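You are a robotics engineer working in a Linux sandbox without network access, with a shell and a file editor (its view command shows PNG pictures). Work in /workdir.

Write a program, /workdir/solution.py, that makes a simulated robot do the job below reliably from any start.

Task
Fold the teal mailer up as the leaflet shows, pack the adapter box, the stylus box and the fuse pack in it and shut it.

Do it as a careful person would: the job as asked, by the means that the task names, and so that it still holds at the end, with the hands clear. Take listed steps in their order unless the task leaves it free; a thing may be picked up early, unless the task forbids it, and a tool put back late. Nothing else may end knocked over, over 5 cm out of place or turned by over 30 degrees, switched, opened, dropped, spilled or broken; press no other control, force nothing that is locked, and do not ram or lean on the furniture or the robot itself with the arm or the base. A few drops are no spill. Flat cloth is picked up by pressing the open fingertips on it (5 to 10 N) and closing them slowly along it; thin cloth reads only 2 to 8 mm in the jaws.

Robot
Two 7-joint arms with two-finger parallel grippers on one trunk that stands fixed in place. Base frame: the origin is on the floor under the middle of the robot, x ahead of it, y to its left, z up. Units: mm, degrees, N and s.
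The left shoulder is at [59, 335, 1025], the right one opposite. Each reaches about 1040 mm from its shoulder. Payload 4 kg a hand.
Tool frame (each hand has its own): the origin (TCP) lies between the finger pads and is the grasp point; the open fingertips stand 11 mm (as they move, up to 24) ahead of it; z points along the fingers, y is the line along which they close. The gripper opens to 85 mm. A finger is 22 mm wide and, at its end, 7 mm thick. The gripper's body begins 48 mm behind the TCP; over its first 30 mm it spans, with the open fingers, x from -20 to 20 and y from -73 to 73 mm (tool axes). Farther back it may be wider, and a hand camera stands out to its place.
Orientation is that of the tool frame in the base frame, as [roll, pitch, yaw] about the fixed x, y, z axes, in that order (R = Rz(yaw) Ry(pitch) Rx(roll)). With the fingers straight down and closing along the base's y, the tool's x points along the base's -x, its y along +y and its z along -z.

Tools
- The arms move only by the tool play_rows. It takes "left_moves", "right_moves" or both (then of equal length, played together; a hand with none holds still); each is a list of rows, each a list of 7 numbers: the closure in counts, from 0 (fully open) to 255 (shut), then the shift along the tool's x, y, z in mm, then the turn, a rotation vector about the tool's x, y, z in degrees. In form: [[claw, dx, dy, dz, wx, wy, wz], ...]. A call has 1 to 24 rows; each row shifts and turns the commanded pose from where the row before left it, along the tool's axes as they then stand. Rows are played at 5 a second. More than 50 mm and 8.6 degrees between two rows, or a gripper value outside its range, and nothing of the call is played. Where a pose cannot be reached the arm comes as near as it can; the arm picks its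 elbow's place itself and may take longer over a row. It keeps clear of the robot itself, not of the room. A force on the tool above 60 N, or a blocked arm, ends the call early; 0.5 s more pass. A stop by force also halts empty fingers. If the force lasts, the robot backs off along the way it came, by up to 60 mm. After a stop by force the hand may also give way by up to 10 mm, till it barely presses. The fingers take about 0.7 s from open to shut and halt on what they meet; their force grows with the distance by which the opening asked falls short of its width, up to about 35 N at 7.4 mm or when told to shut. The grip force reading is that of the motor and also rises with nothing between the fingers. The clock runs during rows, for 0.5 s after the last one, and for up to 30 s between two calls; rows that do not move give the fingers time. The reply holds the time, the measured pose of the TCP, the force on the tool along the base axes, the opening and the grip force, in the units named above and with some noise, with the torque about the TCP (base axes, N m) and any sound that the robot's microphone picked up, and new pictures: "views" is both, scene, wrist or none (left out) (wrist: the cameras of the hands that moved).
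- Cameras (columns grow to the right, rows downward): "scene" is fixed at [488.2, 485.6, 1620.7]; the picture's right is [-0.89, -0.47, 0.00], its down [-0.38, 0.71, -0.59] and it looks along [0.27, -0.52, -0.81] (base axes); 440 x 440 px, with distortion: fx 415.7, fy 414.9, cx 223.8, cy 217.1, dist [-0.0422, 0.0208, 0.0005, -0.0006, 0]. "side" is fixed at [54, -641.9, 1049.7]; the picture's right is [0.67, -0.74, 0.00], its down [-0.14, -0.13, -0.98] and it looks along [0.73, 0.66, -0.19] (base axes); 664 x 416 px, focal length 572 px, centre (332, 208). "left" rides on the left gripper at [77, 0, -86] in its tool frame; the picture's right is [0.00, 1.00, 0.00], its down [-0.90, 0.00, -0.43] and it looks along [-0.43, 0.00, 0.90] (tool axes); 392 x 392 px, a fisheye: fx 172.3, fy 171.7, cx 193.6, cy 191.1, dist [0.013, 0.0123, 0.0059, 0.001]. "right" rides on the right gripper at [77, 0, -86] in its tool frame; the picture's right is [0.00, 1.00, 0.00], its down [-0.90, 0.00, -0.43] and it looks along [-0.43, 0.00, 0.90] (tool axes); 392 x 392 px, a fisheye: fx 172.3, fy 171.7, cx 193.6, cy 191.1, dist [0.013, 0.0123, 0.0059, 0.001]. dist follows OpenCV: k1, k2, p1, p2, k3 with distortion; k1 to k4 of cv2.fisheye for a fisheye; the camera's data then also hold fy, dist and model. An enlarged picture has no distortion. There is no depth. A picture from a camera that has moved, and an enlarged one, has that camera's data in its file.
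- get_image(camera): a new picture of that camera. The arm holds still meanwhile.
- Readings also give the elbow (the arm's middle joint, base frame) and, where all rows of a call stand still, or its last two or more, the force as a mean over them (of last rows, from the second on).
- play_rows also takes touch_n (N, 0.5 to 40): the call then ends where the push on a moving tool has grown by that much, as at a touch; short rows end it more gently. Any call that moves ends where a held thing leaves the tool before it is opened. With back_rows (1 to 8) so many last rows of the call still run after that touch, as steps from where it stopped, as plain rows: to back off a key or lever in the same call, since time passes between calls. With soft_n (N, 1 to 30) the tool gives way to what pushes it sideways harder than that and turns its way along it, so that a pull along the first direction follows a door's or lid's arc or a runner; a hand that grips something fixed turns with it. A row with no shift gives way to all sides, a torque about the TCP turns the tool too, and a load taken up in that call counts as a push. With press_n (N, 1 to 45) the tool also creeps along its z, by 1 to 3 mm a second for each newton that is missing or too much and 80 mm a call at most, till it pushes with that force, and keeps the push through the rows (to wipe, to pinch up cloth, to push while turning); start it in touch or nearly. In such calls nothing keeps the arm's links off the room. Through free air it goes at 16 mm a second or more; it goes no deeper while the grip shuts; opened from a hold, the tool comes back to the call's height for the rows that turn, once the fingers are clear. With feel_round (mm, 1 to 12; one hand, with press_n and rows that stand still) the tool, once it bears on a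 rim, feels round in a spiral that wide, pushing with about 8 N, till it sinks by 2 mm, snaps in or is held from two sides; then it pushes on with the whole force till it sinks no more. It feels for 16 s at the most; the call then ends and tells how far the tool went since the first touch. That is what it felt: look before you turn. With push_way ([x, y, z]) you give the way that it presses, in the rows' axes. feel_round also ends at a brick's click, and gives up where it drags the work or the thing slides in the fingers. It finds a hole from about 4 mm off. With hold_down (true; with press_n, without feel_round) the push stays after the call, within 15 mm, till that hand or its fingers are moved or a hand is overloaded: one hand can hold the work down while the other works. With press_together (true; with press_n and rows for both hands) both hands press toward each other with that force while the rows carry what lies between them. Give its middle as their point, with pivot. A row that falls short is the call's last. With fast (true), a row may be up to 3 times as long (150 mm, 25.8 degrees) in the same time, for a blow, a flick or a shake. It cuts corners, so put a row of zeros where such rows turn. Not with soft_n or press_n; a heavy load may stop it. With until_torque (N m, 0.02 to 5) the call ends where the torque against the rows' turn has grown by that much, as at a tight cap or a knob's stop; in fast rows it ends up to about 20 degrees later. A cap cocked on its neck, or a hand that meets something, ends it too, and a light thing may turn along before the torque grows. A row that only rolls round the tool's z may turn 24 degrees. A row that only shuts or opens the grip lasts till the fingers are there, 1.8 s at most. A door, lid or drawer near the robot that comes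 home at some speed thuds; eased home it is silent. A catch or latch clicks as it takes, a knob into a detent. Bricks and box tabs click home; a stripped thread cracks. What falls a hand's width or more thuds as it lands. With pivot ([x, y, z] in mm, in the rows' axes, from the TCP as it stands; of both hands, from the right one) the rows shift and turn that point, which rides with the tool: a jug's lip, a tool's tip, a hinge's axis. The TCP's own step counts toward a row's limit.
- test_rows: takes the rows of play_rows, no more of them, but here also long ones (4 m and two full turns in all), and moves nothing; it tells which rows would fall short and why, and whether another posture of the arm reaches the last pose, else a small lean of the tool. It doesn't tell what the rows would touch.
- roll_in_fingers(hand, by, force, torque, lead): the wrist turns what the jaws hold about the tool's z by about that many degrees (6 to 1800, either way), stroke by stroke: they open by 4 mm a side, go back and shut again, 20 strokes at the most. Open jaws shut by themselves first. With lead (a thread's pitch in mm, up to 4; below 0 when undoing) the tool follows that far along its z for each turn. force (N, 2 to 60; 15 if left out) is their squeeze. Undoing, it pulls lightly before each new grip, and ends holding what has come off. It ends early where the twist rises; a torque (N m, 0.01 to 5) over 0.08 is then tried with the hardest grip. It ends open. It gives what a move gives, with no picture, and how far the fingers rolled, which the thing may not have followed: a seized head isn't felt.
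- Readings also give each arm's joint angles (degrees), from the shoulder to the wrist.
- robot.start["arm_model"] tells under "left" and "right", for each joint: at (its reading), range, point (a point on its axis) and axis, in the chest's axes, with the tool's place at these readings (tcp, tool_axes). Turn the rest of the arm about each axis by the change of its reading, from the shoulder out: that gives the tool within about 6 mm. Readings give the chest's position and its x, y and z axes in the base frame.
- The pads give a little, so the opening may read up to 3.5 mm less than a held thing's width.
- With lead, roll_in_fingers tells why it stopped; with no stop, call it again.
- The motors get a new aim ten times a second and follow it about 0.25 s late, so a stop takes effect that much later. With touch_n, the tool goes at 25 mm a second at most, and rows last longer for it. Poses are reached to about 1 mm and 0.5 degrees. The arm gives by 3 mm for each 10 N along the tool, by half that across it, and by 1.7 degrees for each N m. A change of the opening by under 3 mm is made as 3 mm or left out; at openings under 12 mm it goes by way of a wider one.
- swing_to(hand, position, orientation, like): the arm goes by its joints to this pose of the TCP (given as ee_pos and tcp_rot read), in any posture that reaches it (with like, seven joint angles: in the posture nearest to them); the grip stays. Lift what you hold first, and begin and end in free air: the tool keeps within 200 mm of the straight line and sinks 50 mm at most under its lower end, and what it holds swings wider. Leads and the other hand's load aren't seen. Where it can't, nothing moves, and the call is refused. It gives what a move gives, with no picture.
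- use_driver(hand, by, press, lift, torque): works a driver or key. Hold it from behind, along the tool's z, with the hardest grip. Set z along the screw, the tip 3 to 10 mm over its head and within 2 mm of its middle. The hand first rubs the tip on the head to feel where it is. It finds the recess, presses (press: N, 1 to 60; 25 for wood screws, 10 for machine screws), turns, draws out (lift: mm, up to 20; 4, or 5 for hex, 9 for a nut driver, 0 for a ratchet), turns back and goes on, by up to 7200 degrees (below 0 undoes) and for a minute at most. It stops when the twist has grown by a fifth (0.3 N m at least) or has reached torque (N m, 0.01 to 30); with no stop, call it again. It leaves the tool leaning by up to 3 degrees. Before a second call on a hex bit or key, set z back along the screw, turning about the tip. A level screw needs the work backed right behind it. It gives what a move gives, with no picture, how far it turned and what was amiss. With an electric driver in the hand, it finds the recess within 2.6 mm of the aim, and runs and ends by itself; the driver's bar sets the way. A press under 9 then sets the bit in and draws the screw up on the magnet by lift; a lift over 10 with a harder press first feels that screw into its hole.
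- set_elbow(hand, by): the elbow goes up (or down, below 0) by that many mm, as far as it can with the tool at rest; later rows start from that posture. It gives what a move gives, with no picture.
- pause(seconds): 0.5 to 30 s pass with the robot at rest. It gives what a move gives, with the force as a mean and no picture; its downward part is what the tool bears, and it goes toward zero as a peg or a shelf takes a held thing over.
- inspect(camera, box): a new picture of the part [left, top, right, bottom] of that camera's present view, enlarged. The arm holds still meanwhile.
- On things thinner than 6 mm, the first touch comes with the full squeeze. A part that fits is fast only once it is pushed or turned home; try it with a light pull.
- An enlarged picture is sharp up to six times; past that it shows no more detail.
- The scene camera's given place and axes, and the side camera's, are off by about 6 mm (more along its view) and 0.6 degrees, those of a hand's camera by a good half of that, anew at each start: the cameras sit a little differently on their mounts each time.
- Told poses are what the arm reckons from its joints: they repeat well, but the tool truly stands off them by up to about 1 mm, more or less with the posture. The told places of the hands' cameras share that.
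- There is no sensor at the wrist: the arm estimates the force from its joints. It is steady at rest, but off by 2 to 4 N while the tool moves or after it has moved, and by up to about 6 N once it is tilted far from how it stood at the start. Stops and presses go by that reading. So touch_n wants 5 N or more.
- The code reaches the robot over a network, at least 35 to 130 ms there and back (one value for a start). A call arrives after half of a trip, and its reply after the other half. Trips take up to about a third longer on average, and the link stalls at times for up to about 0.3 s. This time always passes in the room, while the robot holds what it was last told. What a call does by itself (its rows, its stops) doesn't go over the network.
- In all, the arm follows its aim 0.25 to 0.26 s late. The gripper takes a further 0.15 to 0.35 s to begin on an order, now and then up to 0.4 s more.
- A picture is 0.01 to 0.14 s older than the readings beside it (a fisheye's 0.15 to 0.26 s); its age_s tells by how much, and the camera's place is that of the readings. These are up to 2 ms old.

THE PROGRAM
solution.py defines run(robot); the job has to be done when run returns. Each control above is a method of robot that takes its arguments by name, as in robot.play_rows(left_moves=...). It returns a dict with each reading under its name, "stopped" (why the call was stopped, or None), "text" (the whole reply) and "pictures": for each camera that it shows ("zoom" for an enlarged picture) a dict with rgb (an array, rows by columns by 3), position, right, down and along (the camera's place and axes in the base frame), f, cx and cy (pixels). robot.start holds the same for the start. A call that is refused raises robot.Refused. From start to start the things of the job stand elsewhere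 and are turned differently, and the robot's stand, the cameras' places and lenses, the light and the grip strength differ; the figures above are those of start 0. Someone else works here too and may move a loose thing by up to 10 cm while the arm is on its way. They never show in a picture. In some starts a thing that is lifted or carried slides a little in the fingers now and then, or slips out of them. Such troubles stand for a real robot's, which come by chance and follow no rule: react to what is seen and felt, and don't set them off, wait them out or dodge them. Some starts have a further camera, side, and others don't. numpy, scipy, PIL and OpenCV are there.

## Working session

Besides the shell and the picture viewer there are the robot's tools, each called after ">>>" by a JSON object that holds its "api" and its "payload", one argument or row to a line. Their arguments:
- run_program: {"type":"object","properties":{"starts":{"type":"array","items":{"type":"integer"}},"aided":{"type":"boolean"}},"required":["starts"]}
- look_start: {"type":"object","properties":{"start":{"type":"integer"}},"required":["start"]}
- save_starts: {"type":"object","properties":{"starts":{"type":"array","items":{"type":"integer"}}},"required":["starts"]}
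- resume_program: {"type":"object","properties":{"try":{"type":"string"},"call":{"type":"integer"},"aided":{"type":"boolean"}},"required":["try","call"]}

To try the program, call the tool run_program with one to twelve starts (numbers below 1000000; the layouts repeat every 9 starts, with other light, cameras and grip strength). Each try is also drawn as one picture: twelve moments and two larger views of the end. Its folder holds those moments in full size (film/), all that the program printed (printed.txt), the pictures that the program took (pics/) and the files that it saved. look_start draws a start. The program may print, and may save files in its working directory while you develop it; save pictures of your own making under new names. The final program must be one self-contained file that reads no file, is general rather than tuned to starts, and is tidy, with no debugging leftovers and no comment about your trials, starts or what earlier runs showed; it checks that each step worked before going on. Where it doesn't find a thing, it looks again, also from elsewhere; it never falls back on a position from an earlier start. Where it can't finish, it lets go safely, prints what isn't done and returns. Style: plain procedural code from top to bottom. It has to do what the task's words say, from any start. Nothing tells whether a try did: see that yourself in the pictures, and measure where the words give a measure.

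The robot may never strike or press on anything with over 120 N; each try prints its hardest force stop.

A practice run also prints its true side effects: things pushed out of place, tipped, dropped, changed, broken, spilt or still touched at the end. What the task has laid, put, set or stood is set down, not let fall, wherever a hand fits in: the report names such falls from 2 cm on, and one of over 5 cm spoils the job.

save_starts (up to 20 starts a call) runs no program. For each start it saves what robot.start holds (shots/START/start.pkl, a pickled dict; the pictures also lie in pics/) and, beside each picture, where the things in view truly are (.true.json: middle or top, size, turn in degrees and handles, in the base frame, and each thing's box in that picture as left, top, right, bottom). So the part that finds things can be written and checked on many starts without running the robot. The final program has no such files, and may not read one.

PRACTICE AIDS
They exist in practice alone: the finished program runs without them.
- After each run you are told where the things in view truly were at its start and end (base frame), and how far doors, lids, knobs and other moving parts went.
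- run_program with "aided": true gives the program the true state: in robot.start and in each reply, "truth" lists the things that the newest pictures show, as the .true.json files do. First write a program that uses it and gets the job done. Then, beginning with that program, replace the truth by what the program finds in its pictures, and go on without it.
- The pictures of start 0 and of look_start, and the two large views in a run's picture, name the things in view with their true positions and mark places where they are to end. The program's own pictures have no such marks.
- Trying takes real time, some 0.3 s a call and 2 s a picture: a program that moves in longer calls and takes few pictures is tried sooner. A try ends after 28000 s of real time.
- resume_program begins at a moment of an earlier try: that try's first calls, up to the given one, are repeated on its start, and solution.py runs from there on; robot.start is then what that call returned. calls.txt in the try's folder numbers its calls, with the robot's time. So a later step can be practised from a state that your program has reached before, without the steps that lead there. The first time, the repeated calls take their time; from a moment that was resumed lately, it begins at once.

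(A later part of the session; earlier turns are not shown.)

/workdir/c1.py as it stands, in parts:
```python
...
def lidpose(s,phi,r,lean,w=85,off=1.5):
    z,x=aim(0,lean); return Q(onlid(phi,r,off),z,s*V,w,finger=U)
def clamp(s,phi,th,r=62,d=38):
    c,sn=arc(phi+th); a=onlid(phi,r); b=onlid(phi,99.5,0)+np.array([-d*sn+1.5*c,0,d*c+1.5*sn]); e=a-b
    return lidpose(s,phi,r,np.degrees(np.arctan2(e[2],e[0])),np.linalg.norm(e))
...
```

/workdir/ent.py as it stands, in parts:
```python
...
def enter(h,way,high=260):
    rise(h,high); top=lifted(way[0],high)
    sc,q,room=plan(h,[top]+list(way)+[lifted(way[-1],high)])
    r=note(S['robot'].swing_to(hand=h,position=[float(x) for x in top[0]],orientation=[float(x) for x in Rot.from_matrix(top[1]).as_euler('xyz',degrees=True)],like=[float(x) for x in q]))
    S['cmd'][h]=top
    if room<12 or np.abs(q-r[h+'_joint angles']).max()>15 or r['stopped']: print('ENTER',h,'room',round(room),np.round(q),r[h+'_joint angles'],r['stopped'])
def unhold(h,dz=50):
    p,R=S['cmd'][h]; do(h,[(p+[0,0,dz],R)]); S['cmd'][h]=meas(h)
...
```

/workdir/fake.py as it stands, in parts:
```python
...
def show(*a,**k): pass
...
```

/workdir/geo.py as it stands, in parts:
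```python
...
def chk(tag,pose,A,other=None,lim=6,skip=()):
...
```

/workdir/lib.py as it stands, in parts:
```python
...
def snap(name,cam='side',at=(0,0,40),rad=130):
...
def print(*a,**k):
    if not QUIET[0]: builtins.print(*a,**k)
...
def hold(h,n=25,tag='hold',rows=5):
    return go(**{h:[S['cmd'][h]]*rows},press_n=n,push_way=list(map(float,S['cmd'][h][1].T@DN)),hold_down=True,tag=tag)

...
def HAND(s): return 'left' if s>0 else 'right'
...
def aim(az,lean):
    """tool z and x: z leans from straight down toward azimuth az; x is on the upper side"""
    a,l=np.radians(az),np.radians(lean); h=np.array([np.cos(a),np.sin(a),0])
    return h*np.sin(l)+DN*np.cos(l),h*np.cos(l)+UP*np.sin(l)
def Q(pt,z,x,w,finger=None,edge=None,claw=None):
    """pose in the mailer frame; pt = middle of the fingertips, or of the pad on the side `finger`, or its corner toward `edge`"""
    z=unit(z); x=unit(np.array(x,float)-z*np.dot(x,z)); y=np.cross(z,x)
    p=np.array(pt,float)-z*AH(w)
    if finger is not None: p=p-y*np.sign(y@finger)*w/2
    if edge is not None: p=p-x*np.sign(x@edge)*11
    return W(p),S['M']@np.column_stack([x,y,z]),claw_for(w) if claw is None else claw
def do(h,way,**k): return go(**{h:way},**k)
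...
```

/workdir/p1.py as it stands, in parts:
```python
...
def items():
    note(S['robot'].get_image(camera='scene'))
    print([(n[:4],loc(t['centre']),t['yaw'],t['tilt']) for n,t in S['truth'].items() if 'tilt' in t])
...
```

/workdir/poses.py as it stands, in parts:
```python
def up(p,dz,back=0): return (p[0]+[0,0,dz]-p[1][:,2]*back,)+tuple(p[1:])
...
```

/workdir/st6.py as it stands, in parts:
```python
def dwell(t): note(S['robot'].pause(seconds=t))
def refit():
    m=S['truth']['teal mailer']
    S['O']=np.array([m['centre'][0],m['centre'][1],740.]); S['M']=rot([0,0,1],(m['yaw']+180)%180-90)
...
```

```bash
cd /workdir; cat p1.py; cat c1.py; cat geo.py; cat mk.py; cat fake.py; cat t6.py
```

```text
def grasp(c,az,lean,h,w,opening):
    """c: base xy; az: azimuth of the camera (base)"""
    z,x=aim(az+180,lean); x=-x; R=np.column_stack([x,np.cross(z,x),z])
    return np.array([c[0],c[1],740+h+11*np.sin(np.radians(lean))])-z*AH(w),R,claw_for(opening)
def yaw(): return np.degrees(np.arctan2(S['M'][1,0],S['M'][0,0]))
def inbox(u,v,h,w,opening): return grasp(W([u,v,0]),yaw()+180,7,h+S["O"][2]-740,w,opening)
def pack(name,w,side):
    t=S['truth'][name]; c=np.array(t['centre'][:2]); s=1 if c[1]>S['O'][1] else -1; a=HAND(s); S['watch']=[]
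    az=(t['yaw']-90*s+90)%180-90+90*s; d=2.5 if side else 6.5
    at=lambda h,o:grasp(c,az,7,h,w,o); v=24*side
    q=loc([*c,740]); via=lambda u,v,az,h:grasp(W([u,v*s,0]),az,7,h,w,w-8)
    over=[via(q[0],max(250,s*q[1]),az,30),via(-10,250,yaw(),30),via(-10,250,yaw()-90*s,30),via(-10,170,yaw()-160*s,85)]
    enter(a,[at(60,80),at(d,80),*over,inbox(3,v,90,w,w),inbox(3,v,5,w,w)],150)
    do(a,[at(60,w+26),at(25,w+26),at(d,w+26)])
    do(a,[at(d,w-8)]*3,tag='grip')
    S['carry']=1
    do(a,[at(30,w-8),*over,inbox(3,v,85,w,w-8),inbox(3,v,30,w,w-8)],tag='over')
    do(a,[inbox(3,v,d+3.5+(0 if side else 3),w,w-8)],mm=6,tag='down'); S['carry']=0
    v-=2*side
    do(a,[inbox(3,v,d+3.5+(0 if side else 3),w,w+6)]*3+[inbox(3,v,32,w,w+6)],tag='open')
    if side:
        v0=side*(24-w/2-16.5)
        do(a,[inbox(3,v0,30,0,0)]*5+[inbox(3,v0,7,0,0)],mm=10)
        do(a,[inbox(3,19*side,7,0,0),inbox(3,14*side,8,0,0),inbox(3,10*side,30,0,0)],mm=8,tag='pushed')
    do(a,[inbox(-5,0,90,w,w)[:2],inbox(-20,260*s,150,w,w)[:2]])
def items():
    note(S['robot'].get_image(camera='scene'))
    print([(n[:4],loc(t['centre']),t['yaw'],t['tilt']) for n,t in S['truth'].items() if 'tilt' in t])
def tuckpose(s,t,w,v=56,claw=None,u=51):
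    c,sn=arc(t); e=np.array([-sn,0,c])
    return Q(np.array([u,s*v,164])+38*e,-s*V-0.15*e,e,w,claw=claw)
def tuck(s):
    a=HAND(s); S['watch']=['tuck flap','lid','back wall',a+' lid wing']
    come=[tuckpose(s,0,40,170,u=55),tuckpose(s,0,40,u=55)]
    over=[tuckpose(s,t,3,claw=255) for t in range(0,125,8)]+[tuckpose(s,124,3,claw=255)]
    back=[tuckpose(s,t,3,claw=255) for t in range(116,70,-8)]
    off=[tuckpose(s,74,26)]*3+[tuckpose(s,74,26,180)]
    enter(a,come+over+back+off)
    do(a,come); do(a,[tuckpose(s,0,3,claw=255,u=55)]*4,tag='pinch')
    do(a,over[:9],tag='64'); do(a,over[9:],tag='124'); snap('tuck',at=(20,0,120),rad=130); dwell(3); do(a,back+off,tag='rest')
def onwing2(s,t):
    c,sn=arc(t); return wingstick(s,53-42*sn+12*c,85.3+42*c+1.5*sn)
def wing(s):
    a=HAND(s); S['watch']=[a+' lid wing','lid','back wall','tuck flap']
    come=[wingstick(s,85,200,150),wingstick(s,85,125)]
    over=[onwing2(s,t) for t in range(0,149,8)]+[onwing2(s,148)]
    back=[onwing2(s,t) for t in range(138,80,-12)]+[wingstick(s,10,200,150)]
    enter(a,come+over+back)
    do(a,come+over[:7],tag='48'); do(a,over[7:],tag='148'); dwell(4); do(a,back,tag='rest')
def main(robot):
    fold(-1)
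    snap('end',cam='side',at=(0,0,70),rad=140)
    items()
    pack('adapter box',46,1); refit(); pack('stylus box',44,-1); refit(); pack('fuse pack',40,0); items(); refit()
    rim_hold(1); tuck(-1); wing(-1); unhold('left'); park('left',1); refit()
    rim_hold(-1); wing(1); unhold('right'); park('right',-1); refit()
    snap('flaps',cam='side',at=(0,0,100),rad=140)
def onlid(phi,r,off=1.5):
    c,sn=arc(phi); return np.array([51.5-r*sn+off*c,0,64.5+r*c+off*sn])
def lidpose(s,phi,r,lean,w=85,off=1.5):
    z,x=aim(0,lean); return Q(onlid(phi,r,off),z,s*V,w,finger=U)
def clamp(s,phi,th,r=62,d=38):
    c,sn=arc(phi+th); a=onlid(phi,r); b=onlid(phi,99.5,0)+np.array([-d*sn+1.5*c,0,d*c+1.5*sn]); e=a-b
    return lidpose(s,phi,r,np.degrees(np.arctan2(e[2],e[0])),np.linalg.norm(e))
def close(s):
    a=HAND(s); S['watch']=['lid','tuck flap','left lid wing','right lid wing','front wall']
    come=[lidpose(s,0,150,0,off=16),lidpose(s,0,85,0,off=14)]
    tip=[lidpose(s,p,r,l) for p,r,l in ((0,84,0),(8,82,0),(16,79,0),(24,76,0),(32,73,0),(40,70,0),(46,67,0),(50,65,0))]
    enter(a,come+tip+[clamp(s,50,110),clamp(s,62,110)])
    do(a,come+tip[:3],tag='16'); do(a,tip[3:5],tag='32'); do(a,tip[5:],tag='50')
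    snap('50',at=(0,0,80),rad=120)
    do(a,[clamp(s,50,t) for t in (72,82,92,102,112,118) for k in range(2)],tag='clamp')
    do(a,[clamp(s,p,t) for p,t in ((53,118),(56,118),(59,116),(62,114))],tag='62')
    snap('62',at=(0,0,80),rad=120)
    do(a,[lidpose(s,62,62,15,70)]*3,tag='open')
    do(a,[lidpose(s,p,r,l,70) for p,r,l in ((68,64,8),(74,66,0),(80,68,-6),(86,70,-8))],tag='86')
    do(a,[lidpose(s,90,70,-8,70)],mm=3,tag='90')
    do(a,[lidpose(s,93,70,-8,70)],mm=2,tag='93')
    snap('90',at=(0,0,80),rad=120)
    dwell(3)
    do(a,[lidpose(s,90,70,-8,70,off=60)],tag='off'); dwell(5); show('end',[a])
    snap('end',at=(0,0,80),rad=120)
_main=main
def main(robot):
    _main(robot); refit(); close(1)
# offline clearance checker, mailer frame
import numpy as np, cv2
exec(open('/workdir/lib.py').read().split('import time, copy')[0]); exec('def AH'+open('/workdir/lib.py').read().split('def AH')[1])
S['O']=np.zeros(3); S['M']=np.eye(3)
def rect(u0,u1,v0,v1): return [(u0,v0),(u1,v0),(u1,v1),(u0,v1)]
PAN={'base':(None,None,None,rect(-51.5,51.5,-93.5,93.5)),
 'front':('base',(-51.5,0),V,rect(-114.5,-51.5,-90,90)),'back':('base',(51.5,0),-V,rect(51.5,114.5,-90,90)),
 'lid':('back',(114.5,0),-V,rect(114.5,214,-81.5,81.5)),
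 'tuck':('lid',(214,0),-V,[(214,-76),(249,-76),(264.5,-69.5),(271,-54),(271,54),(264.5,69.5),(249,76),(214,76)])}
for s,n in ((1,'L'),(-1,'R')):
    m=lambda P:[(u,s*v) for u,v in P]
    ear=[(55,90),(55,132),(58,136),(93,136),(109,110),(110,90)]
    PAN['wing'+n]=('lid',(0,81.5*s),s*U,m([(116,81.5),(120,97),(135,116),(158,135),(188,135),(206,81.5)]))
    PAN['bear'+n]=('back',(0,90*s),s*U,m(ear)); PAN['fear'+n]=('front',(0,90*s),s*U,m([(-u,v) for u,v in ear]))
    PAN['outer'+n]=('base',(0,93.5*s),s*U,m(rect(-53,53,93.5,156.5)))
    PAN['top'+n]=('outer'+n,(0,156.5*s),s*U,m(rect(-49,49,156.5,163.5)))
    PAN['inner'+n]=('top'+n,(0,163.5*s),s*U,m([(-49,163.5),(49,163.5),(46,224),(-46,224)]))
def place(n,X,A):
    while PAN[n][0]:
        par,c,ax,_=PAN[n]; c=np.array([*c,1.5]); X=(X-c)@rot(ax,A.get(n,A.get(n[:-1],0))).T+c; n=par
    return X
def fill(P,st):
    P=np.array(P,float); lo,hi=P.min(0),P.max(0)
    G=np.stack(np.meshgrid(np.arange(lo[0],hi[0],st),np.arange(lo[1],hi[1],st)),-1).reshape(-1,2)
    G=G[d2(G,P)<0]
    E=[a+(b-a)*t for a,b in zip(P,np.roll(P,-1,0)) for t in np.arange(0,1,st/2/np.linalg.norm(b-a))]
    return np.vstack([G,E])
def d2(X,P):
    a=P; e=np.roll(P,-1,0)-P; r=X[:,None]-a
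    t=np.clip((r*e).sum(-1)/(e*e).sum(-1),0,1); d=np.linalg.norm(r-t[...,None]*e,axis=-1).min(1)
    c=e[:,0]*r[...,1]-e[:,1]*r[...,0]
    return np.where((c>=0).all(1)|(c<=0).all(1),-d,d)
PTS={n:np.c_[(g:=fill(p[3],3)),np.full(len(g),1.5)] for n,p in PAN.items()}
def parts(w):
    t=AH(w); k=np.interp(w,[0,49,85],[62,68,74]); kz=np.interp(w,[0,49,85],[-64,-78,-89]); out=[]
    for sg,n in ((1,'+'),(-1,'-')):
        f=lambda P:np.array([(sg*y,z) for y,z in P],float); h=w/2
        out+=[('pad'+n,-11,11,f([(h,t),(h+7,t),(h+7,t-37),(h,t-37)])),
          ('fing'+n,-11,11,f([(h+7,t-6),(h+13,t-7),(h+13,t-40),(h+7,t-40)])),
          ('joint'+n,-13.5,13.5,f([(h+1,t-38),(h+14,t-36),(h+29,t-44),(h+32,t-51),(h+1,t-52)])),
          ('olink'+n,-13.5,13.5,f([(h+32,t-50),(k,kz),(k-8,kz-8),(35,-82),(h+18,t-52)])),
          ('ilink'+n,-19,19,f([(h+1+(6-h)*.3,t-58),(h+14+(6-h)*.3,t-58),(19,-86),(6,-86)]))]
    B=lambda y,z0,z1:np.array([(-y,z0),(y,z0),(y,z1),(-y,z1)],float)
    out+=[('palm',-15,15,np.array([(-18,-49),(18,-49),(42,-80),(38,-101),(-38,-101),(-42,-80)],float)),
      ('body',-37.5,37.5,B(22,-101,-200)),('body2',-22,22,B(37.5,-101,-200)),('arm',-40,40,B(40,-200,-330)),
      ('block',-54,-32,B(15,-83,-123)),('cam0',37,68,B(8,-102,-126)),('cam1',66,76,B(15,-91,-116)),('cam2',76,93,B(15,-83,-114)),('cam3',93,100,B(15,-92,-106)),('module',35,78,B(45,-139,-166))]
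    return out
def width(pose): return (255-pose[2])/3
def dist(pose,X):
    L=(X-pose[0])@pose[1]; out={}
    for n,x0,x1,P in parts(width(pose)):
        dx=np.maximum(x0-L[:,0],L[:,0]-x1); dy=d2(L[:,1:],P)
        out[n]=np.where((dx<0)&(dy<0),np.maximum(dx,dy),np.hypot(np.maximum(dx,0),np.maximum(dy,0))).min()
    return out
def cloud(pose):
    C=[np.c_[np.full(len(g),x),g] for n,x0,x1,P in parts(width(pose)) for g in [fill(P,10)] for x in np.linspace(x0,x1,4)]
    return np.vstack(C)@pose[1].T+pose[0]
def chk(tag,pose,A,other=None,lim=6,skip=()):
    o=[]
    for n in PAN:
        if n in skip: continue
        d=dist(pose,place(n,PTS[n],A)); k=min(d,key=d.get)
        if d[k]-1.5<lim: o.append(f'{n}:{k} {d[k]-1.5:.0f}')
    low=min((((np.array([(x,y,z) for x in (x0,x1) for y,z in P])@pose[1].T+pose[0])[:,2].min(),n) for n,x0,x1,P in parts(width(pose)) if n[:3] not in('pad','fin')))
    if low[0]<22: o.append(f'low:{low[1]} {low[0]:.0f}')
    if other is not None:
        d=dist(pose,cloud(other)); k=min(d,key=d.get)
        if d[k]<40: o.append(f'HAND:{k} {d[k]:.0f}')
    print(tag,'; '.join(o))
def draw(A,poses=(),az=215,el=30,size=420,sc=1.1,at=(0,0,70)):
    a,e=np.radians(az),np.radians(el); c=np.array([np.cos(a)*np.cos(e),np.sin(a)*np.cos(e),np.sin(e)]); r=np.array([-np.sin(a),np.cos(a),0]); up=np.cross(c,r)
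    F=[(place(n,np.c_[np.array(p[3],float),np.full(len(p[3]),1.5)],A),(60,170,160)) for n,p in PAN.items()]
    for po,col in zip(poses,((200,120,60),(120,120,220),(200,200,80))):
        for n,x0,x1,P in parts(width(po)):
            a0,a1=[np.c_[np.full(len(P),x),P]@po[1].T+po[0] for x in (x0,x1)]
            F+=[(a0,col),(a1,col)]+[(np.array([a0[i-1],a0[i],a1[i],a1[i-1]]),col) for i in range(len(P))]
    img=np.full((size,size,3),235,np.uint8); Z=np.full((size,size),-1e9); yy,xx=np.mgrid[:size,:size]
    for X,col in F:
        X=X-at; q=np.c_[size/2+X@r*sc,size/2-X@up*sc,X@c*sc]; n=np.cross(q[1]-q[0],q[2]-q[1]); n/=np.linalg.norm(n)+1e-9
        if abs(n[2])<1e-3: continue
        m=np.zeros((size,size),np.uint8); pp=np.round(q[:,:2]).astype(np.int32); cv2.fillPoly(m,[pp],1); cv2.polylines(m,[pp],True,2)
        z=np.clip(q[0,2]-((xx-q[0,0])*n[0]+(yy-q[0,1])*n[1])/n[2],q[:,2].min(),q[:,2].max()); k=(m>0)&(z>Z-0.5); Z[k]=z[k]
        img[k]=np.array(col)*(0.6+0.4*abs(n[2])); img[k&(m==2)]=np.array(col)*.4
    return img
def sheet(ims,cols=3):
    while len(ims)%cols: ims.append(ims[0]*0)
    Image.fromarray(np.vstack([np.hstack(ims[i:i+cols]) for i in range(0,len(ims),cols)])).save('/workdir/v/g.png')
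#!/usr/bin/env python3
import sys,pickle,base64,glob,zlib
src=open('/workdir/lib.py').read()
for a in sys.argv[1:]:
    if a.endswith('.py'): src+=open('/workdir/'+a).read()
    else:
        t,c=a.split(':'); d=glob.glob(f'/workdir/runs/{int(t):03d}_*')[0]
        st,log=pickle.loads(zlib.decompress(open(d+'/states.pkl','rb').read()))
        src=src.replace('RESUME=None','RESUME='+repr(base64.b64encode(zlib.compress(pickle.dumps((st,log[:int(c)]))))))
        print(d,c,len(src))
open('/workdir/solution.py','w').write(src)
# offline kinematic dry run: python3 fake.py y x s files...
import sys,pickle,numpy as np
y,x,sd=float(sys.argv[1]),float(sys.argv[2]),int(sys.argv[3])
src=open('lib.py').read()+''.join(open(f).read() for f in sys.argv[4:])
exec(src)
st=pickle.load(open('shots/4/start.pkl','rb'))
class Fake:
    n=0; start=st
    def __init__(s): s.q={h:np.array(st[h+'_joint angles'],float) for h in HANDS}; s.p={h:fk(h,s.q[h],st)[:2] for h in HANDS}; s.room=99
    def reply(s):
        s.n+=1; r={'stopped':None,'clock':0}
        for h in HANDS: r.update({h+'_ee_pos':s.p[h][0],h+'_tcp_rot':Rot.from_matrix(s.p[h][1]).as_euler('xyz',degrees=True),h+'_ft_force':[0,0,0],h+'_grip_width':0,h+'_joint angles':np.round(s.q[h])})
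        return r
    def pause(s,**k): return s.reply()
    def swing_to(s,hand,position,orientation,like):
        s.q[hand]=np.array(like); s.p[hand]=(np.array(position),Rot.from_euler('xyz',orientation,degrees=True).as_matrix()); return s.reply()
    def play_rows(s,**k):
        for h in HANDS:
            worst=(99,)
            for r in k.get(h+'_moves',[]):
                p,R=s.p[h]; s.p[h]=(p+R@np.array(r[1:4]),R@Rot.from_rotvec(np.radians(r[4:7])).as_matrix())
                s.q[h],e=toward(h,s.q[h],*s.p[h],3); worst=min(worst,(min((LIM-np.abs(s.q[h])).min(),s.q[h][3])-e*1e3,list(np.round(s.q[h]).astype(int).tolist())))
            if worst[0]<10:
                import inspect; builtins.print('  tight',[f.function for f in inspect.stack()[3:5]],h,round(worst[0]),worst[1])
        return s.reply()
S['st']=st; robot=Fake(); robot.start={**st,**robot.reply()}; init(robot)
def true_frame(): S['O']=np.array([x+30,y,740.]); S['M']=np.eye(3)
def refit(): S['O']=np.array([x,y,740.]); S['M']=np.eye(3)
def show(*a,**k): pass
def lag(*a): return 5
_sq=square
def square(e): _sq(x-97)
t=time.time(); fold(sd); builtins.print('done',y,x,sd,robot.n,round(time.time()-t,1))
exec(open('geo.py').read()); exec(open('poses.py').read()); exec(open('st6.py').read()); exec(open('p1.py').read())
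A={'front':88,'back':88,'fear':89,'bear':89,'outer':90,'top':90,'inner':90}
for v,w in ((24,46),(22,52),(0,46),(19,0)): chk((v,w),wide(inbox(3,v,6,w,w),w),A)
H=rimpose(55,64.5); s=-1
for t in (0,64,100,124): A['tuck']=t; chk(t,tuckpose(s,t,3),A,H,skip=('tuck',)); chk(' H',H,A,skip=('front','topL','innerL','outerL','fearL'))
A['tuck']=72
for t in (0,48,90,120,148): A['wingR']=t; chk(t,onwing2(s,t),A,H)
```

```bash
cd /workdir; ls runs | tail -5; ls runs/053_start4 runs/053_start4/film; tail -20 runs/053_start4/printed.txt; tail -30 runs/052_start4/printed.txt
```

```text
049_start4
050_start4
051_start4
052_start4
053_start4
runs/053_start4:
calls.txt
film
film.png
pics
printed.txt
s04_50.png
s05_62.png
s06_90.png
s07_end.png
solution.py
states.pkl

runs/053_start4/film:
00_372s.png
01_396s.png
02_424s.png
03_424s.png
04_448s.png
05_473s.png
06_500s.png
07_528s.png
08_559s.png
09_559s.png
10_595s.png
11_621s.png
  angles flaps {'back wall': 90, 'front wall': 91, 'left back ear': 89, 'left front ear': 90, 'left inner wall': 91, 'left lid wing': 81, 'left outer wall': 90, 'left wall top': 88, 'lid': -1, 'right back ear': 89, 'right front ear': 89, 'right inner wall': 93, 'right lid wing': 80, 'right outer wall': 90, 'right wall top': 86, 'tuck flap': 69} base [0. 0. 1.] -87.0 0
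#212 [16] 597s l -11,0,151 e 0,0,-1 F -1,0,1 w85 | 2.7 69.6 81.5 81.5 90.7 | -15,-1,2 y3 t0
#213 [32] 598s l -28,0,137 e 0,0,-1 F 0,-1,0 w85 | 3.0 69.3 81.4 81.4 90.7 | -33,-1,1 y3 t0
#214 [50] 599s l -39,0,120 e 0,0,2 F -1,0,5 w85 | 8.1 76.8 81.4 81.4 90.6 | -41,-2,1 y3 t0
  angles 50 {'back wall': 91, 'front wall': 91, 'left back ear': 89, 'left front ear': 90, 'left inner wall': 91, 'left lid wing': 81, 'left outer wall': 90, 'left wall top': 88, 'lid': 8, 'right back ear': 89, 'right front ear': 89, 'right inner wall': 94, 'right lid wing': 81, 'right outer wall': 90, 'right wall top': 86, 'tuck flap': 77} base [-41.2  -1.8   1. ] -87.0 0
#216 [clamp] 602s l -22,0,121 e 0,0,1 F -1,1,4 w72 | 6.8 89.7 81.4 81.4 90.6 | -42,-2,1 y3 t0
#217 [62] 604s l -30,-1,114 e 2,-1,10 F -2,4,20 w71 | 16.4 91.8 81.4 81.4 90.6 | -42,-2,1 y3 t0
  angles 62 {'back wall': 91, 'front wall': 91, 'left back ear': 90, 'left front ear': 90, 'left inner wall': 91, 'left lid wing': 81, 'left outer wall': 90, 'left wall top': 88, 'lid': 16, 'right back ear': 89, 'right front ear': 89, 'right inner wall': 94, 'right lid wing': 81, 'right outer wall': 90, 'right wall top': 85, 'tuck flap': 92} base [-42.2  -1.8   1. ] -87.0 0
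#219 [open] 606s l -40,-1,107 e 1,-1,5 F -1,2,11 w74 | 19.9 92.7 81.4 81.4 90.6 | -42,-2,1 y3 t0
#221 [86] 608s l -40,-3,115 e 10,-3,23 F 2,2,35 w74 | 7.0 109.2 81.4 81.4 90.6 | -51,-3,1 y3 t0
#222 [90] 609s l -40,-3,115 e 10,-3,28 F 0,3,43 w74 | 7.4 110.5 81.4 81.4 90.6 | -51,-3,1 y3 t0
#223 [93] 610s l -40,-3,114 e 11,-3,31 F -2,4,48 w74 | 8.0 111.2 81.4 81.4 90.6 | -51,-3,2 y3 t0
  angles 90 {'back wall': 91, 'front wall': 91, 'left back ear': 90, 'left front ear': 90, 'left inner wall': 92, 'left lid wing': 81, 'left outer wall': 90, 'left wall top': 87, 'lid': 8, 'right back ear': 89, 'right front ear': 89, 'right inner wall': 95, 'right lid wing': 81, 'right outer wall': 90, 'right wall top': 85, 'tuck flap': 111} base [-51.2  -3.3   2. ] -87.0 0
#226 [off] 616s l -50,1,145 e 1,1,0 F -1,0,1 w69 | 4.1 71.2 81.3 81.4 90.6 | -68,0,1 y3 t0
#227 [end] 621s l -50,1,146 e 1,1,0 F 0,0,2 w69 | 4.2 70.6 81.3 81.4 90.5 | -68,0,1 y3 t0
  angles end {'back wall': 90, 'front wall': 90, 'left back ear': 90, 'left front ear': 90, 'left inner wall': 92, 'left lid wing': 81, 'left outer wall': 90, 'left wall top': 87, 'lid': 4, 'right back ear': 89, 'right front ear': 89, 'right inner wall': 95, 'right lid wing': 81, 'right outer wall': 90, 'right wall top': 84, 'tuck flap': 71} base [-68.1  -0.4   1. ] -87.0 0
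calls 228 real 90
#145 [grip] 391s l 114,207,26 e 0,0,0 F -3,1,2 w46 |  | 0,0,1 y2 t0
#147 [over] 400s l 1,23,53 e 0,-1,0 F -1,1,1 w46 |  | 0,0,1 y2 t0
#148 [down] 401s l 0,24,29 e 0,0,0 F 0,1,0 w46 |  | 0,0,1 y2 t0
#149 [open] 403s l 0,22,55 e 0,0,0 F 0,0,2 w52 |  | 0,0,1 y2 t0
#151 [pushed] 408s l 0,9,56 e 0,-1,1 F -2,0,0 w0 |  | 0,0,1 y2 t0
#155 [grip] 428s l 202,211,26 e 0,0,0 F -1,0,0 w44 |  | 0,0,1 y2 t0
#157 [over] 438s l 0,-24,53 e 0,0,0 F -1,0,0 w44 |  | 0,0,1 y2 t0
#158 [down] 439s l 0,-24,29 e 0,0,0 F -1,1,1 w44 |  | 0,0,1 y2 t0
#159 [open] 440s l 1,-22,56 e 1,0,0 F -3,0,1 w50 |  | 0,0,1 y2 t0
#161 [pushed] 446s l 0,-10,56 e 0,0,1 F -1,-1,1 w0 |  | 0,0,1 y2 t0
#165 [grip] 459s r 141,-403,30 e 0,0,0 F 0,1,-1 w40 |  | 0,0,1 y2 t0
#167 [over] 469s r 1,0,54 e 0,0,1 F 1,1,0 w40 |  | 0,0,1 y2 t0
#168 [down] 470s r 0,0,37 e 0,0,0 F 0,0,-2 w40 |  | 0,0,1 y2 t0
#169 [open] 472s r 0,0,56 e 0,0,0 F -1,1,-2 w46 |  | 0,0,1 y2 t0
[('teal', array([0., 0., 1.]), -88.0, 0), ('adap', array([ 4.8, 52.9, 11. ]), 0.0, 0), ('styl', array([  4.1, -54.2,  11. ]), 4.0, 0), ('fuse', array([ 3. , -0.1, 11. ]), -178.0, 0)]
#176 [hold] 484s l -55,54,86 e 1,-1,-1 F -5,2,20 w42 |  | 0,0,1 y2 t0
#180 [pinch] 500s r 55,-81,206 e 0,-1,0 F 0,-1,2 w3 | 1.3 -0.8 89.4 -3.6 | 1,-1,2 y2 t0
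#181 [64] 502s r 13,-80,183 e 0,0,1 F -1,-1,3 w3 | 60.2 3.5 89.4 -3.5 | 2,1,1 y3 t0
#182 [124] 504s r 16,-80,140 e 0,0,0 F 1,-1,3 w3 | 120.9 3.3 89.4 -3.5 | 3,1,1 y3 t0
  angles tuck {'back wall': 89, 'front wall': 91, 'left back ear': 89, 'left front ear': 90, 'left inner wall': 91, 'left outer wall': 90, 'left wall top': 89, 'lid': 3, 'right back ear': 89, 'right front ear': 89, 'right inner wall': 93, 'right lid wing': -4, 'right outer wall': 90, 'right wall top': 86, 'tuck flap': 121} base [3.  0.9 1. ] -87.0 0
#185 [rest] 511s r 11,-203,176 e 0,1,0 F 1,0,2 w26 | 69.1 1.5 90.1 -3.5 | 3,1,1 y3 t0
#188 [48] 526s r 30,-138,130 e 0,-1,0 F 2,0,1 w0 | 42.3 1.5 90.1 69.1 | 3,0,2 y3 t1
#189 [148] 529s r 21,-73,130 e 0,0,0 F -1,-2,2 w0 | 139.3 -1.0 90.1 69.1 | 3,0,1 y3 t0
#191 [rest] 536s r 10,-223,158 e 0,0,-1 F 0,1,2 w0 | 79.6 -1.1 89.7 69.1 | 3,0,1 y3 t0
#199 [hold] 549s r -55,-54,85 e 1,1,-2 F -5,-4,19 w42 | 79.6 -1.1 89.7 69.1 | 0,0,1 y3 t0
#202 [48] 557s l 29,138,130 e -1,0,0 F 3,0,0 w0 | 36.0 5.9 89.8 69.1 | 0,1,2 y3 t0
#203 [148] 560s l 20,74,131 e 0,0,0 F -1,-1,2 w0 | 141.5 -1.5 89.8 68.9 | 1,1,1 y3 t0
#205 [rest] 568s l 11,222,159 e 1,-1,0 F 0,-1,2 w0 | 80.6 -1.4 89.5 68.9 | 1,1,1 y3 t0
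  angles flaps {'back wall': 90, 'front wall': 91, 'left back ear': 89, 'left front ear': 90, 'left inner wall': 91, 'left lid wing': 81, 'left outer wall': 90, 'left wall top': 88, 'lid': -1, 'right back ear': 89, 'right front ear': 89, 'right inner wall': 93, 'right lid wing': 80, 'right outer wall': 90, 'right wall top': 86, 'tuck flap': 69} base [0. 0. 1.] -87.0 0
calls 209 real 261
```

View /workdir/v/leaf.png

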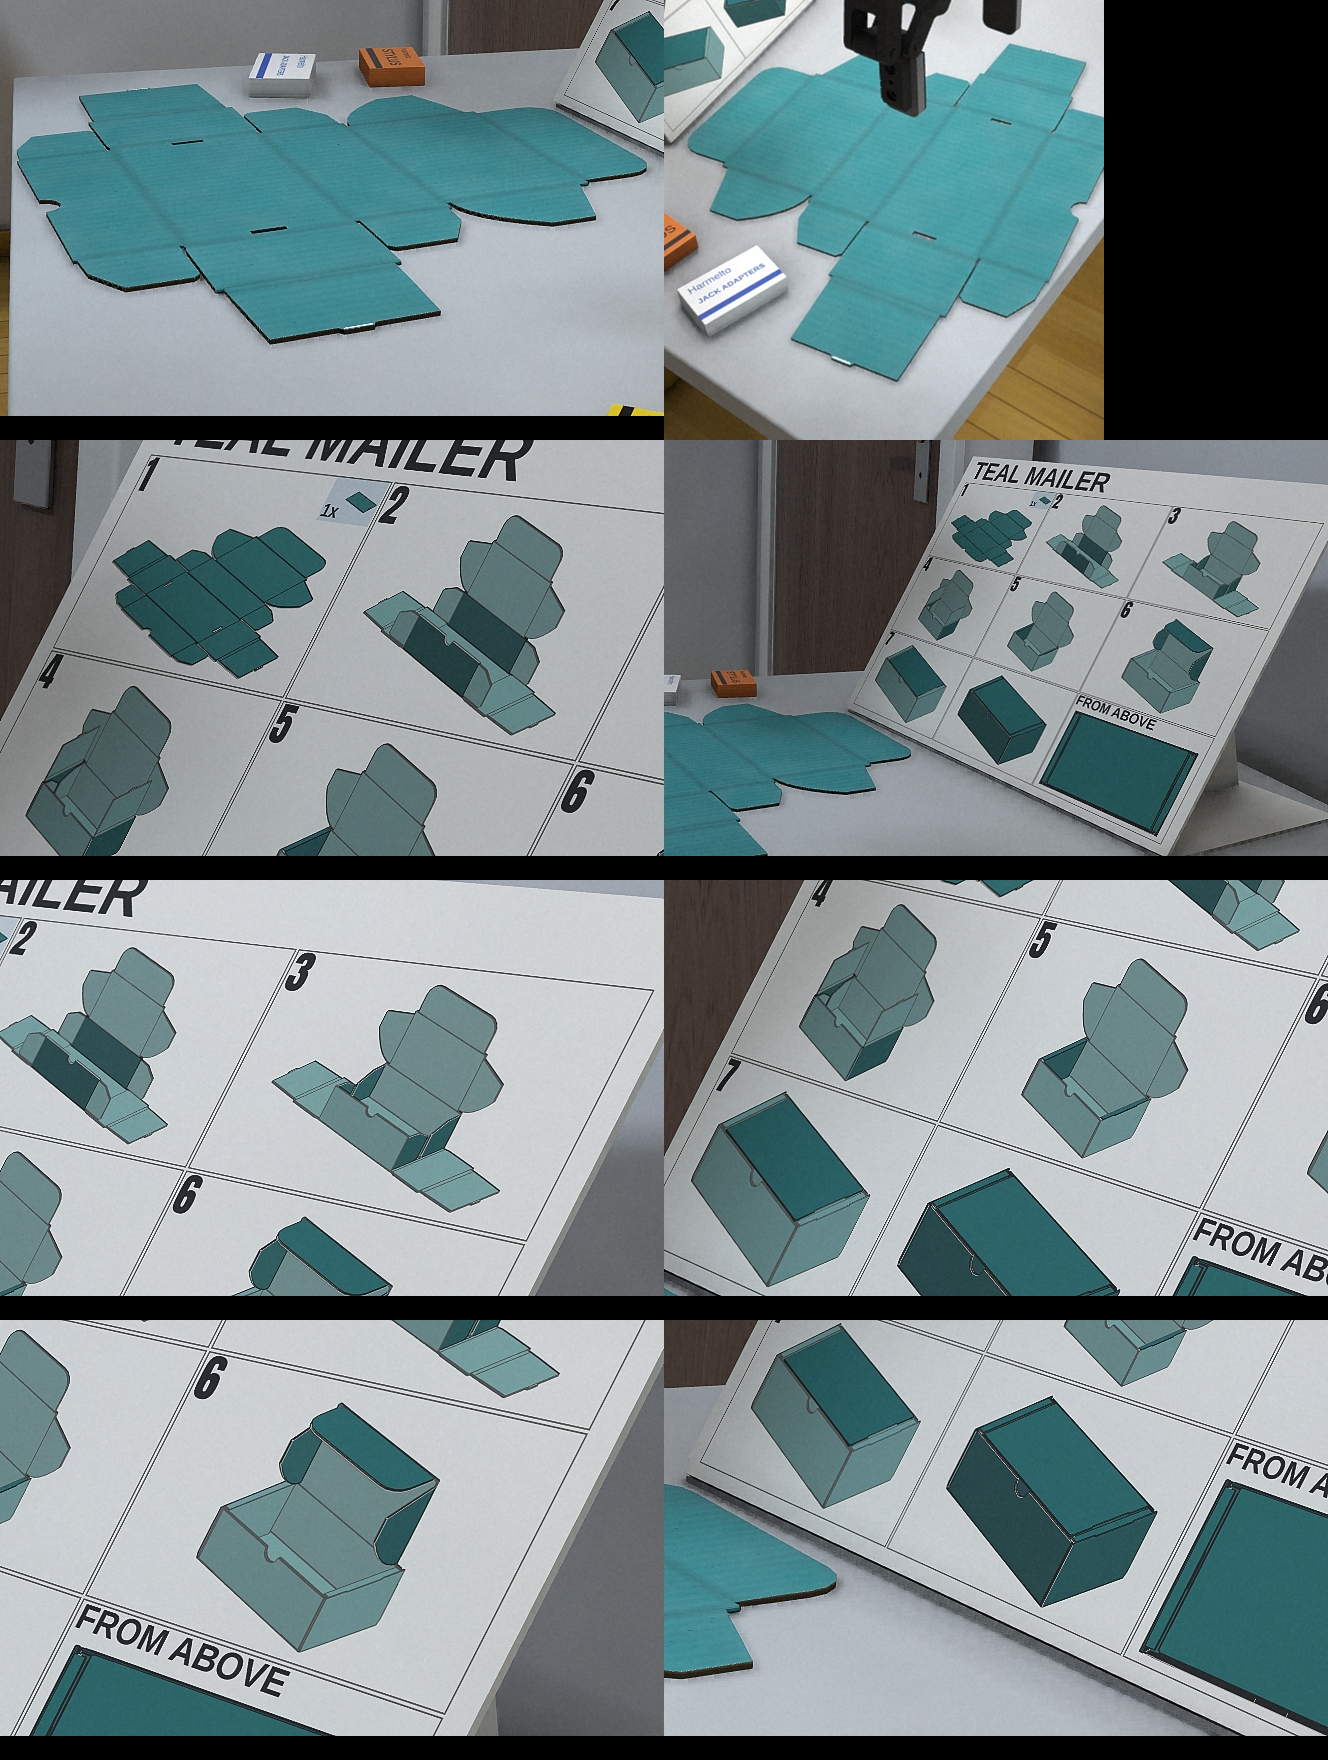

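```bash
cd /workdir; python3 - <<'E'
import pickle,zlib
st,log=pickle.loads(zlib.decompress(open('runs/052_start4/states.pkl','rb').read()))
for t in log[-1][2]['truth']: print({k:v for k,v in t.items() if k not in('box',)})
print(log[-1][2]['text'][:1500])
E
```

```text
{'name': 'teal mailer', 'centre': [584.0, 57.0, 741.0], 'size': [186.0, 103.0, 3.0], 'yaw': -87.0, 'tilt': 0, 'foot_top_z': [740.0, 743.0]}
{'name': 'adapter box', 'centre': [585.0, 110.0, 751.0], 'size': [72.0, 46.0, 16.0], 'yaw': 1.0, 'tilt': 0, 'foot_top_z': [743.0, 759.0]}
{'name': 'teal mailer inside', 'top': [588.0, 57.0, 743.0], 'size': [142.0, 76.0], 'yaw': -87.0}
{'name': 'stylus box', 'centre': [591.0, 3.0, 751.0], 'size': [60.0, 44.0, 16.0], 'yaw': 6.0, 'tilt': 0, 'foot_top_z': [743.0, 759.0]}
{'name': 'fuse pack', 'centre': [587.0, 57.0, 751.0], 'size': [56.0, 40.0, 16.0], 'yaw': -177.0, 'tilt': 0, 'foot_top_z': [743.0, 759.0]}
{'name': 'teal mailer left lid wing', 'centre': [610.0, 144.0, 855.0], 'handles': [[587.0, 147.0, 866.0]], 'moves': 'turns', 'axis': [0.03, 0.0, 1.0], 'pivot': [633.0, 142.0, 853.0], 'now': 80.6, 'shut_open': [90.0, 0.0]}
{'name': 'teal mailer left wall top', 'centre': [579.0, 147.0, 805.0], 'moves': 'turns', 'axis': [1.0, 0.06, 0.0], 'pivot': [578.0, 150.0, 804.0], 'now': 88.5, 'shut_open': [90.0, 0.0]}
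{'name': 'teal mailer right lid wing', 'centre': [620.0, -28.0, 855.0], 'handles': [[598.0, -33.0, 866.0]], 'moves': 'turns', 'axis': [-0.03, 0.0, -1.0], 'pivot': [642.0, -22.0, 853.0], 'now': 79.5, 'shut_open': [90.0, 0.0]}
{'name': 'teal mailer left outer wall', 'centre': [578.0, 150.0, 773.0], 'moves': 'turns', 'axis': [1.0, 0.06, 0.0], 'pivot': [578.0, 150.0, 741.0], 'now': 89.6, 'shut_open': [90.0, 0.0]}
{'name': 'teal mailer left back ear', 'centre': [608.0, 148.0, 772.0], 'handles': [[591.0, 148.0, 768.0]], 'moves': 'turns', 'axis': [0.01, 0.0, 1.0], 'pivot': [630.0, 149.0, 774.0], 'now': 89.4, 'shut_open': [90.0, 0.0]}
{'name': 'teal mailer left inner wall', 'centre': [579.0, 143.0, 774.0], 'handles': [[579.0, 142.0, 751.0]], 'moves': 'turns', 'axis': [1.0, 0.06, 0.0], 'pivot': [579.0, 143.0, 805.0], 'now': 90.8, 'shut_open': [90.0, 0.0]}
{'name': 'teal mailer left front ear', 'centre': [550.0, 145.0, 771.0], 'handles': [[567.0, 146.0, 767.0]], 'moves': 'turns', 'axis': [-0.02, 0.0, -1.0], 'pivot': [528.0, 143.0, 774.0], 'now': 89.5, 'shut_open': [90.0, 0.0]}
{'name': 'teal mailer right wall top', 'centre': [589.0, -33.0, 805.0], 'moves': 'turns', 'axis': [-1.0, -0.06, 0.0], 'pivot': [589.0, -37.0, 804.0], 'now': 85.9, 'shut_open': [90.0, 0.0]}
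{'name': 'teal mailer right outer wall', 'centre': [589.0, -37.0, 773.0], 'moves': 'turns', 'axis': [-1.0, -0.06, 0.0], 'pivot': [589.0, -36.0, 741.0], 'now': 89.6, 'shut_open': [90.0, 0.0]}
{'name': 'teal mailer right inner wall', 'centre': [589.0, -30.0, 774.0], 'handles': [[589.0, -29.0, 751.0]], 'moves': 'turns', 'axis': [-1.0, -0.06, 0.0], 'pivot': [589.0, -30.0, 805.0], 'now': 93.4, 'shut_open': [90.0, 0.0]}
{'name': 'teal mailer tuck flap', 'centre': [613.0, 58.0, 915.0], 'handles': [[595.0, 57.0, 923.0]], 'moves': 'turns', 'axis': [0.06, -1.0, 0.0], 'pivot': [639.0, 60.0, 904.0], 'now': 68.9, 'shut_open': [90.0, 0.0]}
2.47 times; it has an f, cx and cy of its own
```

```bash
cd /workdir; ls runs/052_start4; python3 -c "
from PIL import Image
import glob
f=sorted(glob.glob('runs/052_start4/s0*.png'));print(f)
ims=[Image.open(x) for x in f]
W=sum(i.width for i in ims[-2:]);o=Image.new('RGB',(W,ims[0].height));x=0
for i in ims[-2:]: o.paste(i,(x,0));x+=i.width
o.save('v/m.png')"
```

```text
calls.txt
film
film.png
pics
printed.txt
s02_tuck.png
s03_flaps.png
solution.py
states.pkl
['runs/052_start4/s02_tuck.png', 'runs/052_start4/s03_flaps.png']
```

View /workdir/v/m.png

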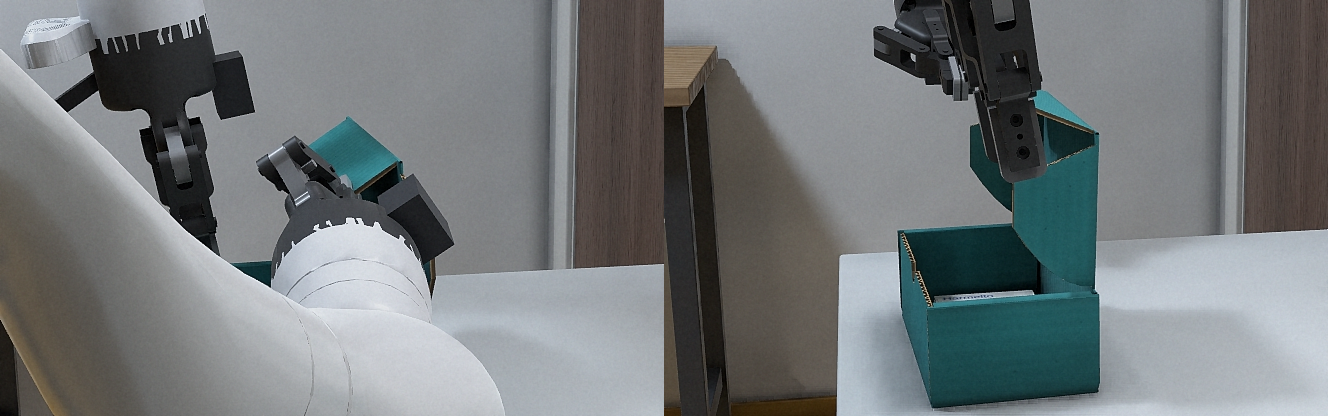

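```bash
cd /workdir; python3 - <<'E'
s=open('c1.py').read()
s=s.replace("def close(s):","""def sidepose(s,h,w=50):
    z,x=aim(-90*s,18); return Q([-12,s*99.5,h],z,-x,w)
def side_hold(s,n=30):
    h=HAND(s); enter(h,[sidepose(s,100),sidepose(s,64)])
    do(h,[up(sidepose(s,70),0,60),sidepose(s,70)]); do(h,[sidepose(s,64)],mm=3); hold(h,n); refit()
def close(s):""").replace("refit(); close(1)","refit(); side_hold(-1); close(1)\n    unhold('right'); dwell(20); show('free'); snap('free',at=(0,0,80),rad=120)")
open('c1.py','w').write(s)
E
cat > t6.py <<'E'
for f in ('geo.py','poses.py','st6.py','p1.py'): exec(open(f).read())
exec(open('c1.py').read())
A={'front':90,'back':90,'fear':89,'bear':89,'outer':90,'top':90,'inner':90,'tuck':69,'wing':80}
H=sidepose(-1,64.5); s=1
for p,r,l in ((0,84,0),(16,79,0),(32,73,0),(50,65,0)):
    A['lid']=p; A['wing']=80 if p<30 else 87; chk(p,lidpose(s,p,r,l),A,H); chk(' H',H,A,skip=('topR','innerR','outerR','fearR','bearR'))
for p,t in ((50,72),(50,92),(50,118),(56,118),(62,114)):
    A['lid']=p; A['tuck']=t; chk((p,t),clamp(s,p,t),A,H,lim=10)
for p,r,l,t in ((62,62,15,106),(68,64,8,103),(74,66,0,100),(80,68,-6,97),(86,70,-8,93),(90,70,-8,90)):
    A['lid']=p; A['tuck']=t; chk((p,t),lidpose(s,p,r,l,70),A,H,lim=10)
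E
python3 t6.py; ./mk.py poses.py ent.py st6.py p1.py c1.py 52:209
```

```text
0 lid:pad+ -0; tuck:pad+ -0
 H wingR:fing- 5
16 lid:pad+ 0; tuck:pad+ 6
 H wingR:pad- 2
32 lid:pad+ 0; HAND:block 38
 H wingR:pad- 4
50 lid:pad+ 0; HAND:block 32
 H wingR:pad+ 3
(50, 72) lid:pad+ 0; tuck:pad- 0; HAND:block 34
(50, 92) lid:pad+ 0; tuck:pad- 0; HAND:block 33
(50, 118) lid:pad+ 0; tuck:pad- 0; HAND:block 33
(56, 118) lid:pad+ 0; tuck:pad- 0; HAND:block 37
(62, 114) front:pad- 6; lid:pad+ 0; tuck:pad- 0
(62, 106) lid:pad+ 0; HAND:block 34
(68, 103) lid:pad+ 0; HAND:block 30
(74, 100) lid:pad+ -0; HAND:block 27
(80, 97) lid:pad+ 0; HAND:block 26
(86, 93) lid:pad+ -0; HAND:block 26
(90, 90) lid:pad+ -1; HAND:block 26
/workdir/runs/052_start4 209 3517092
```

```bash
cd /workdir; sed -i 's/return Q(onlid(phi,r,off),z,s\*V,w,finger=U)/return Q(onlid(phi,r,off)+s*V*15,z,s*V,w,finger=U)/' c1.py; ./mk.py poses.py ent.py st6.py p1.py c1.py 52:209
```

```text
/workdir/runs/052_start4 209 3517099
```

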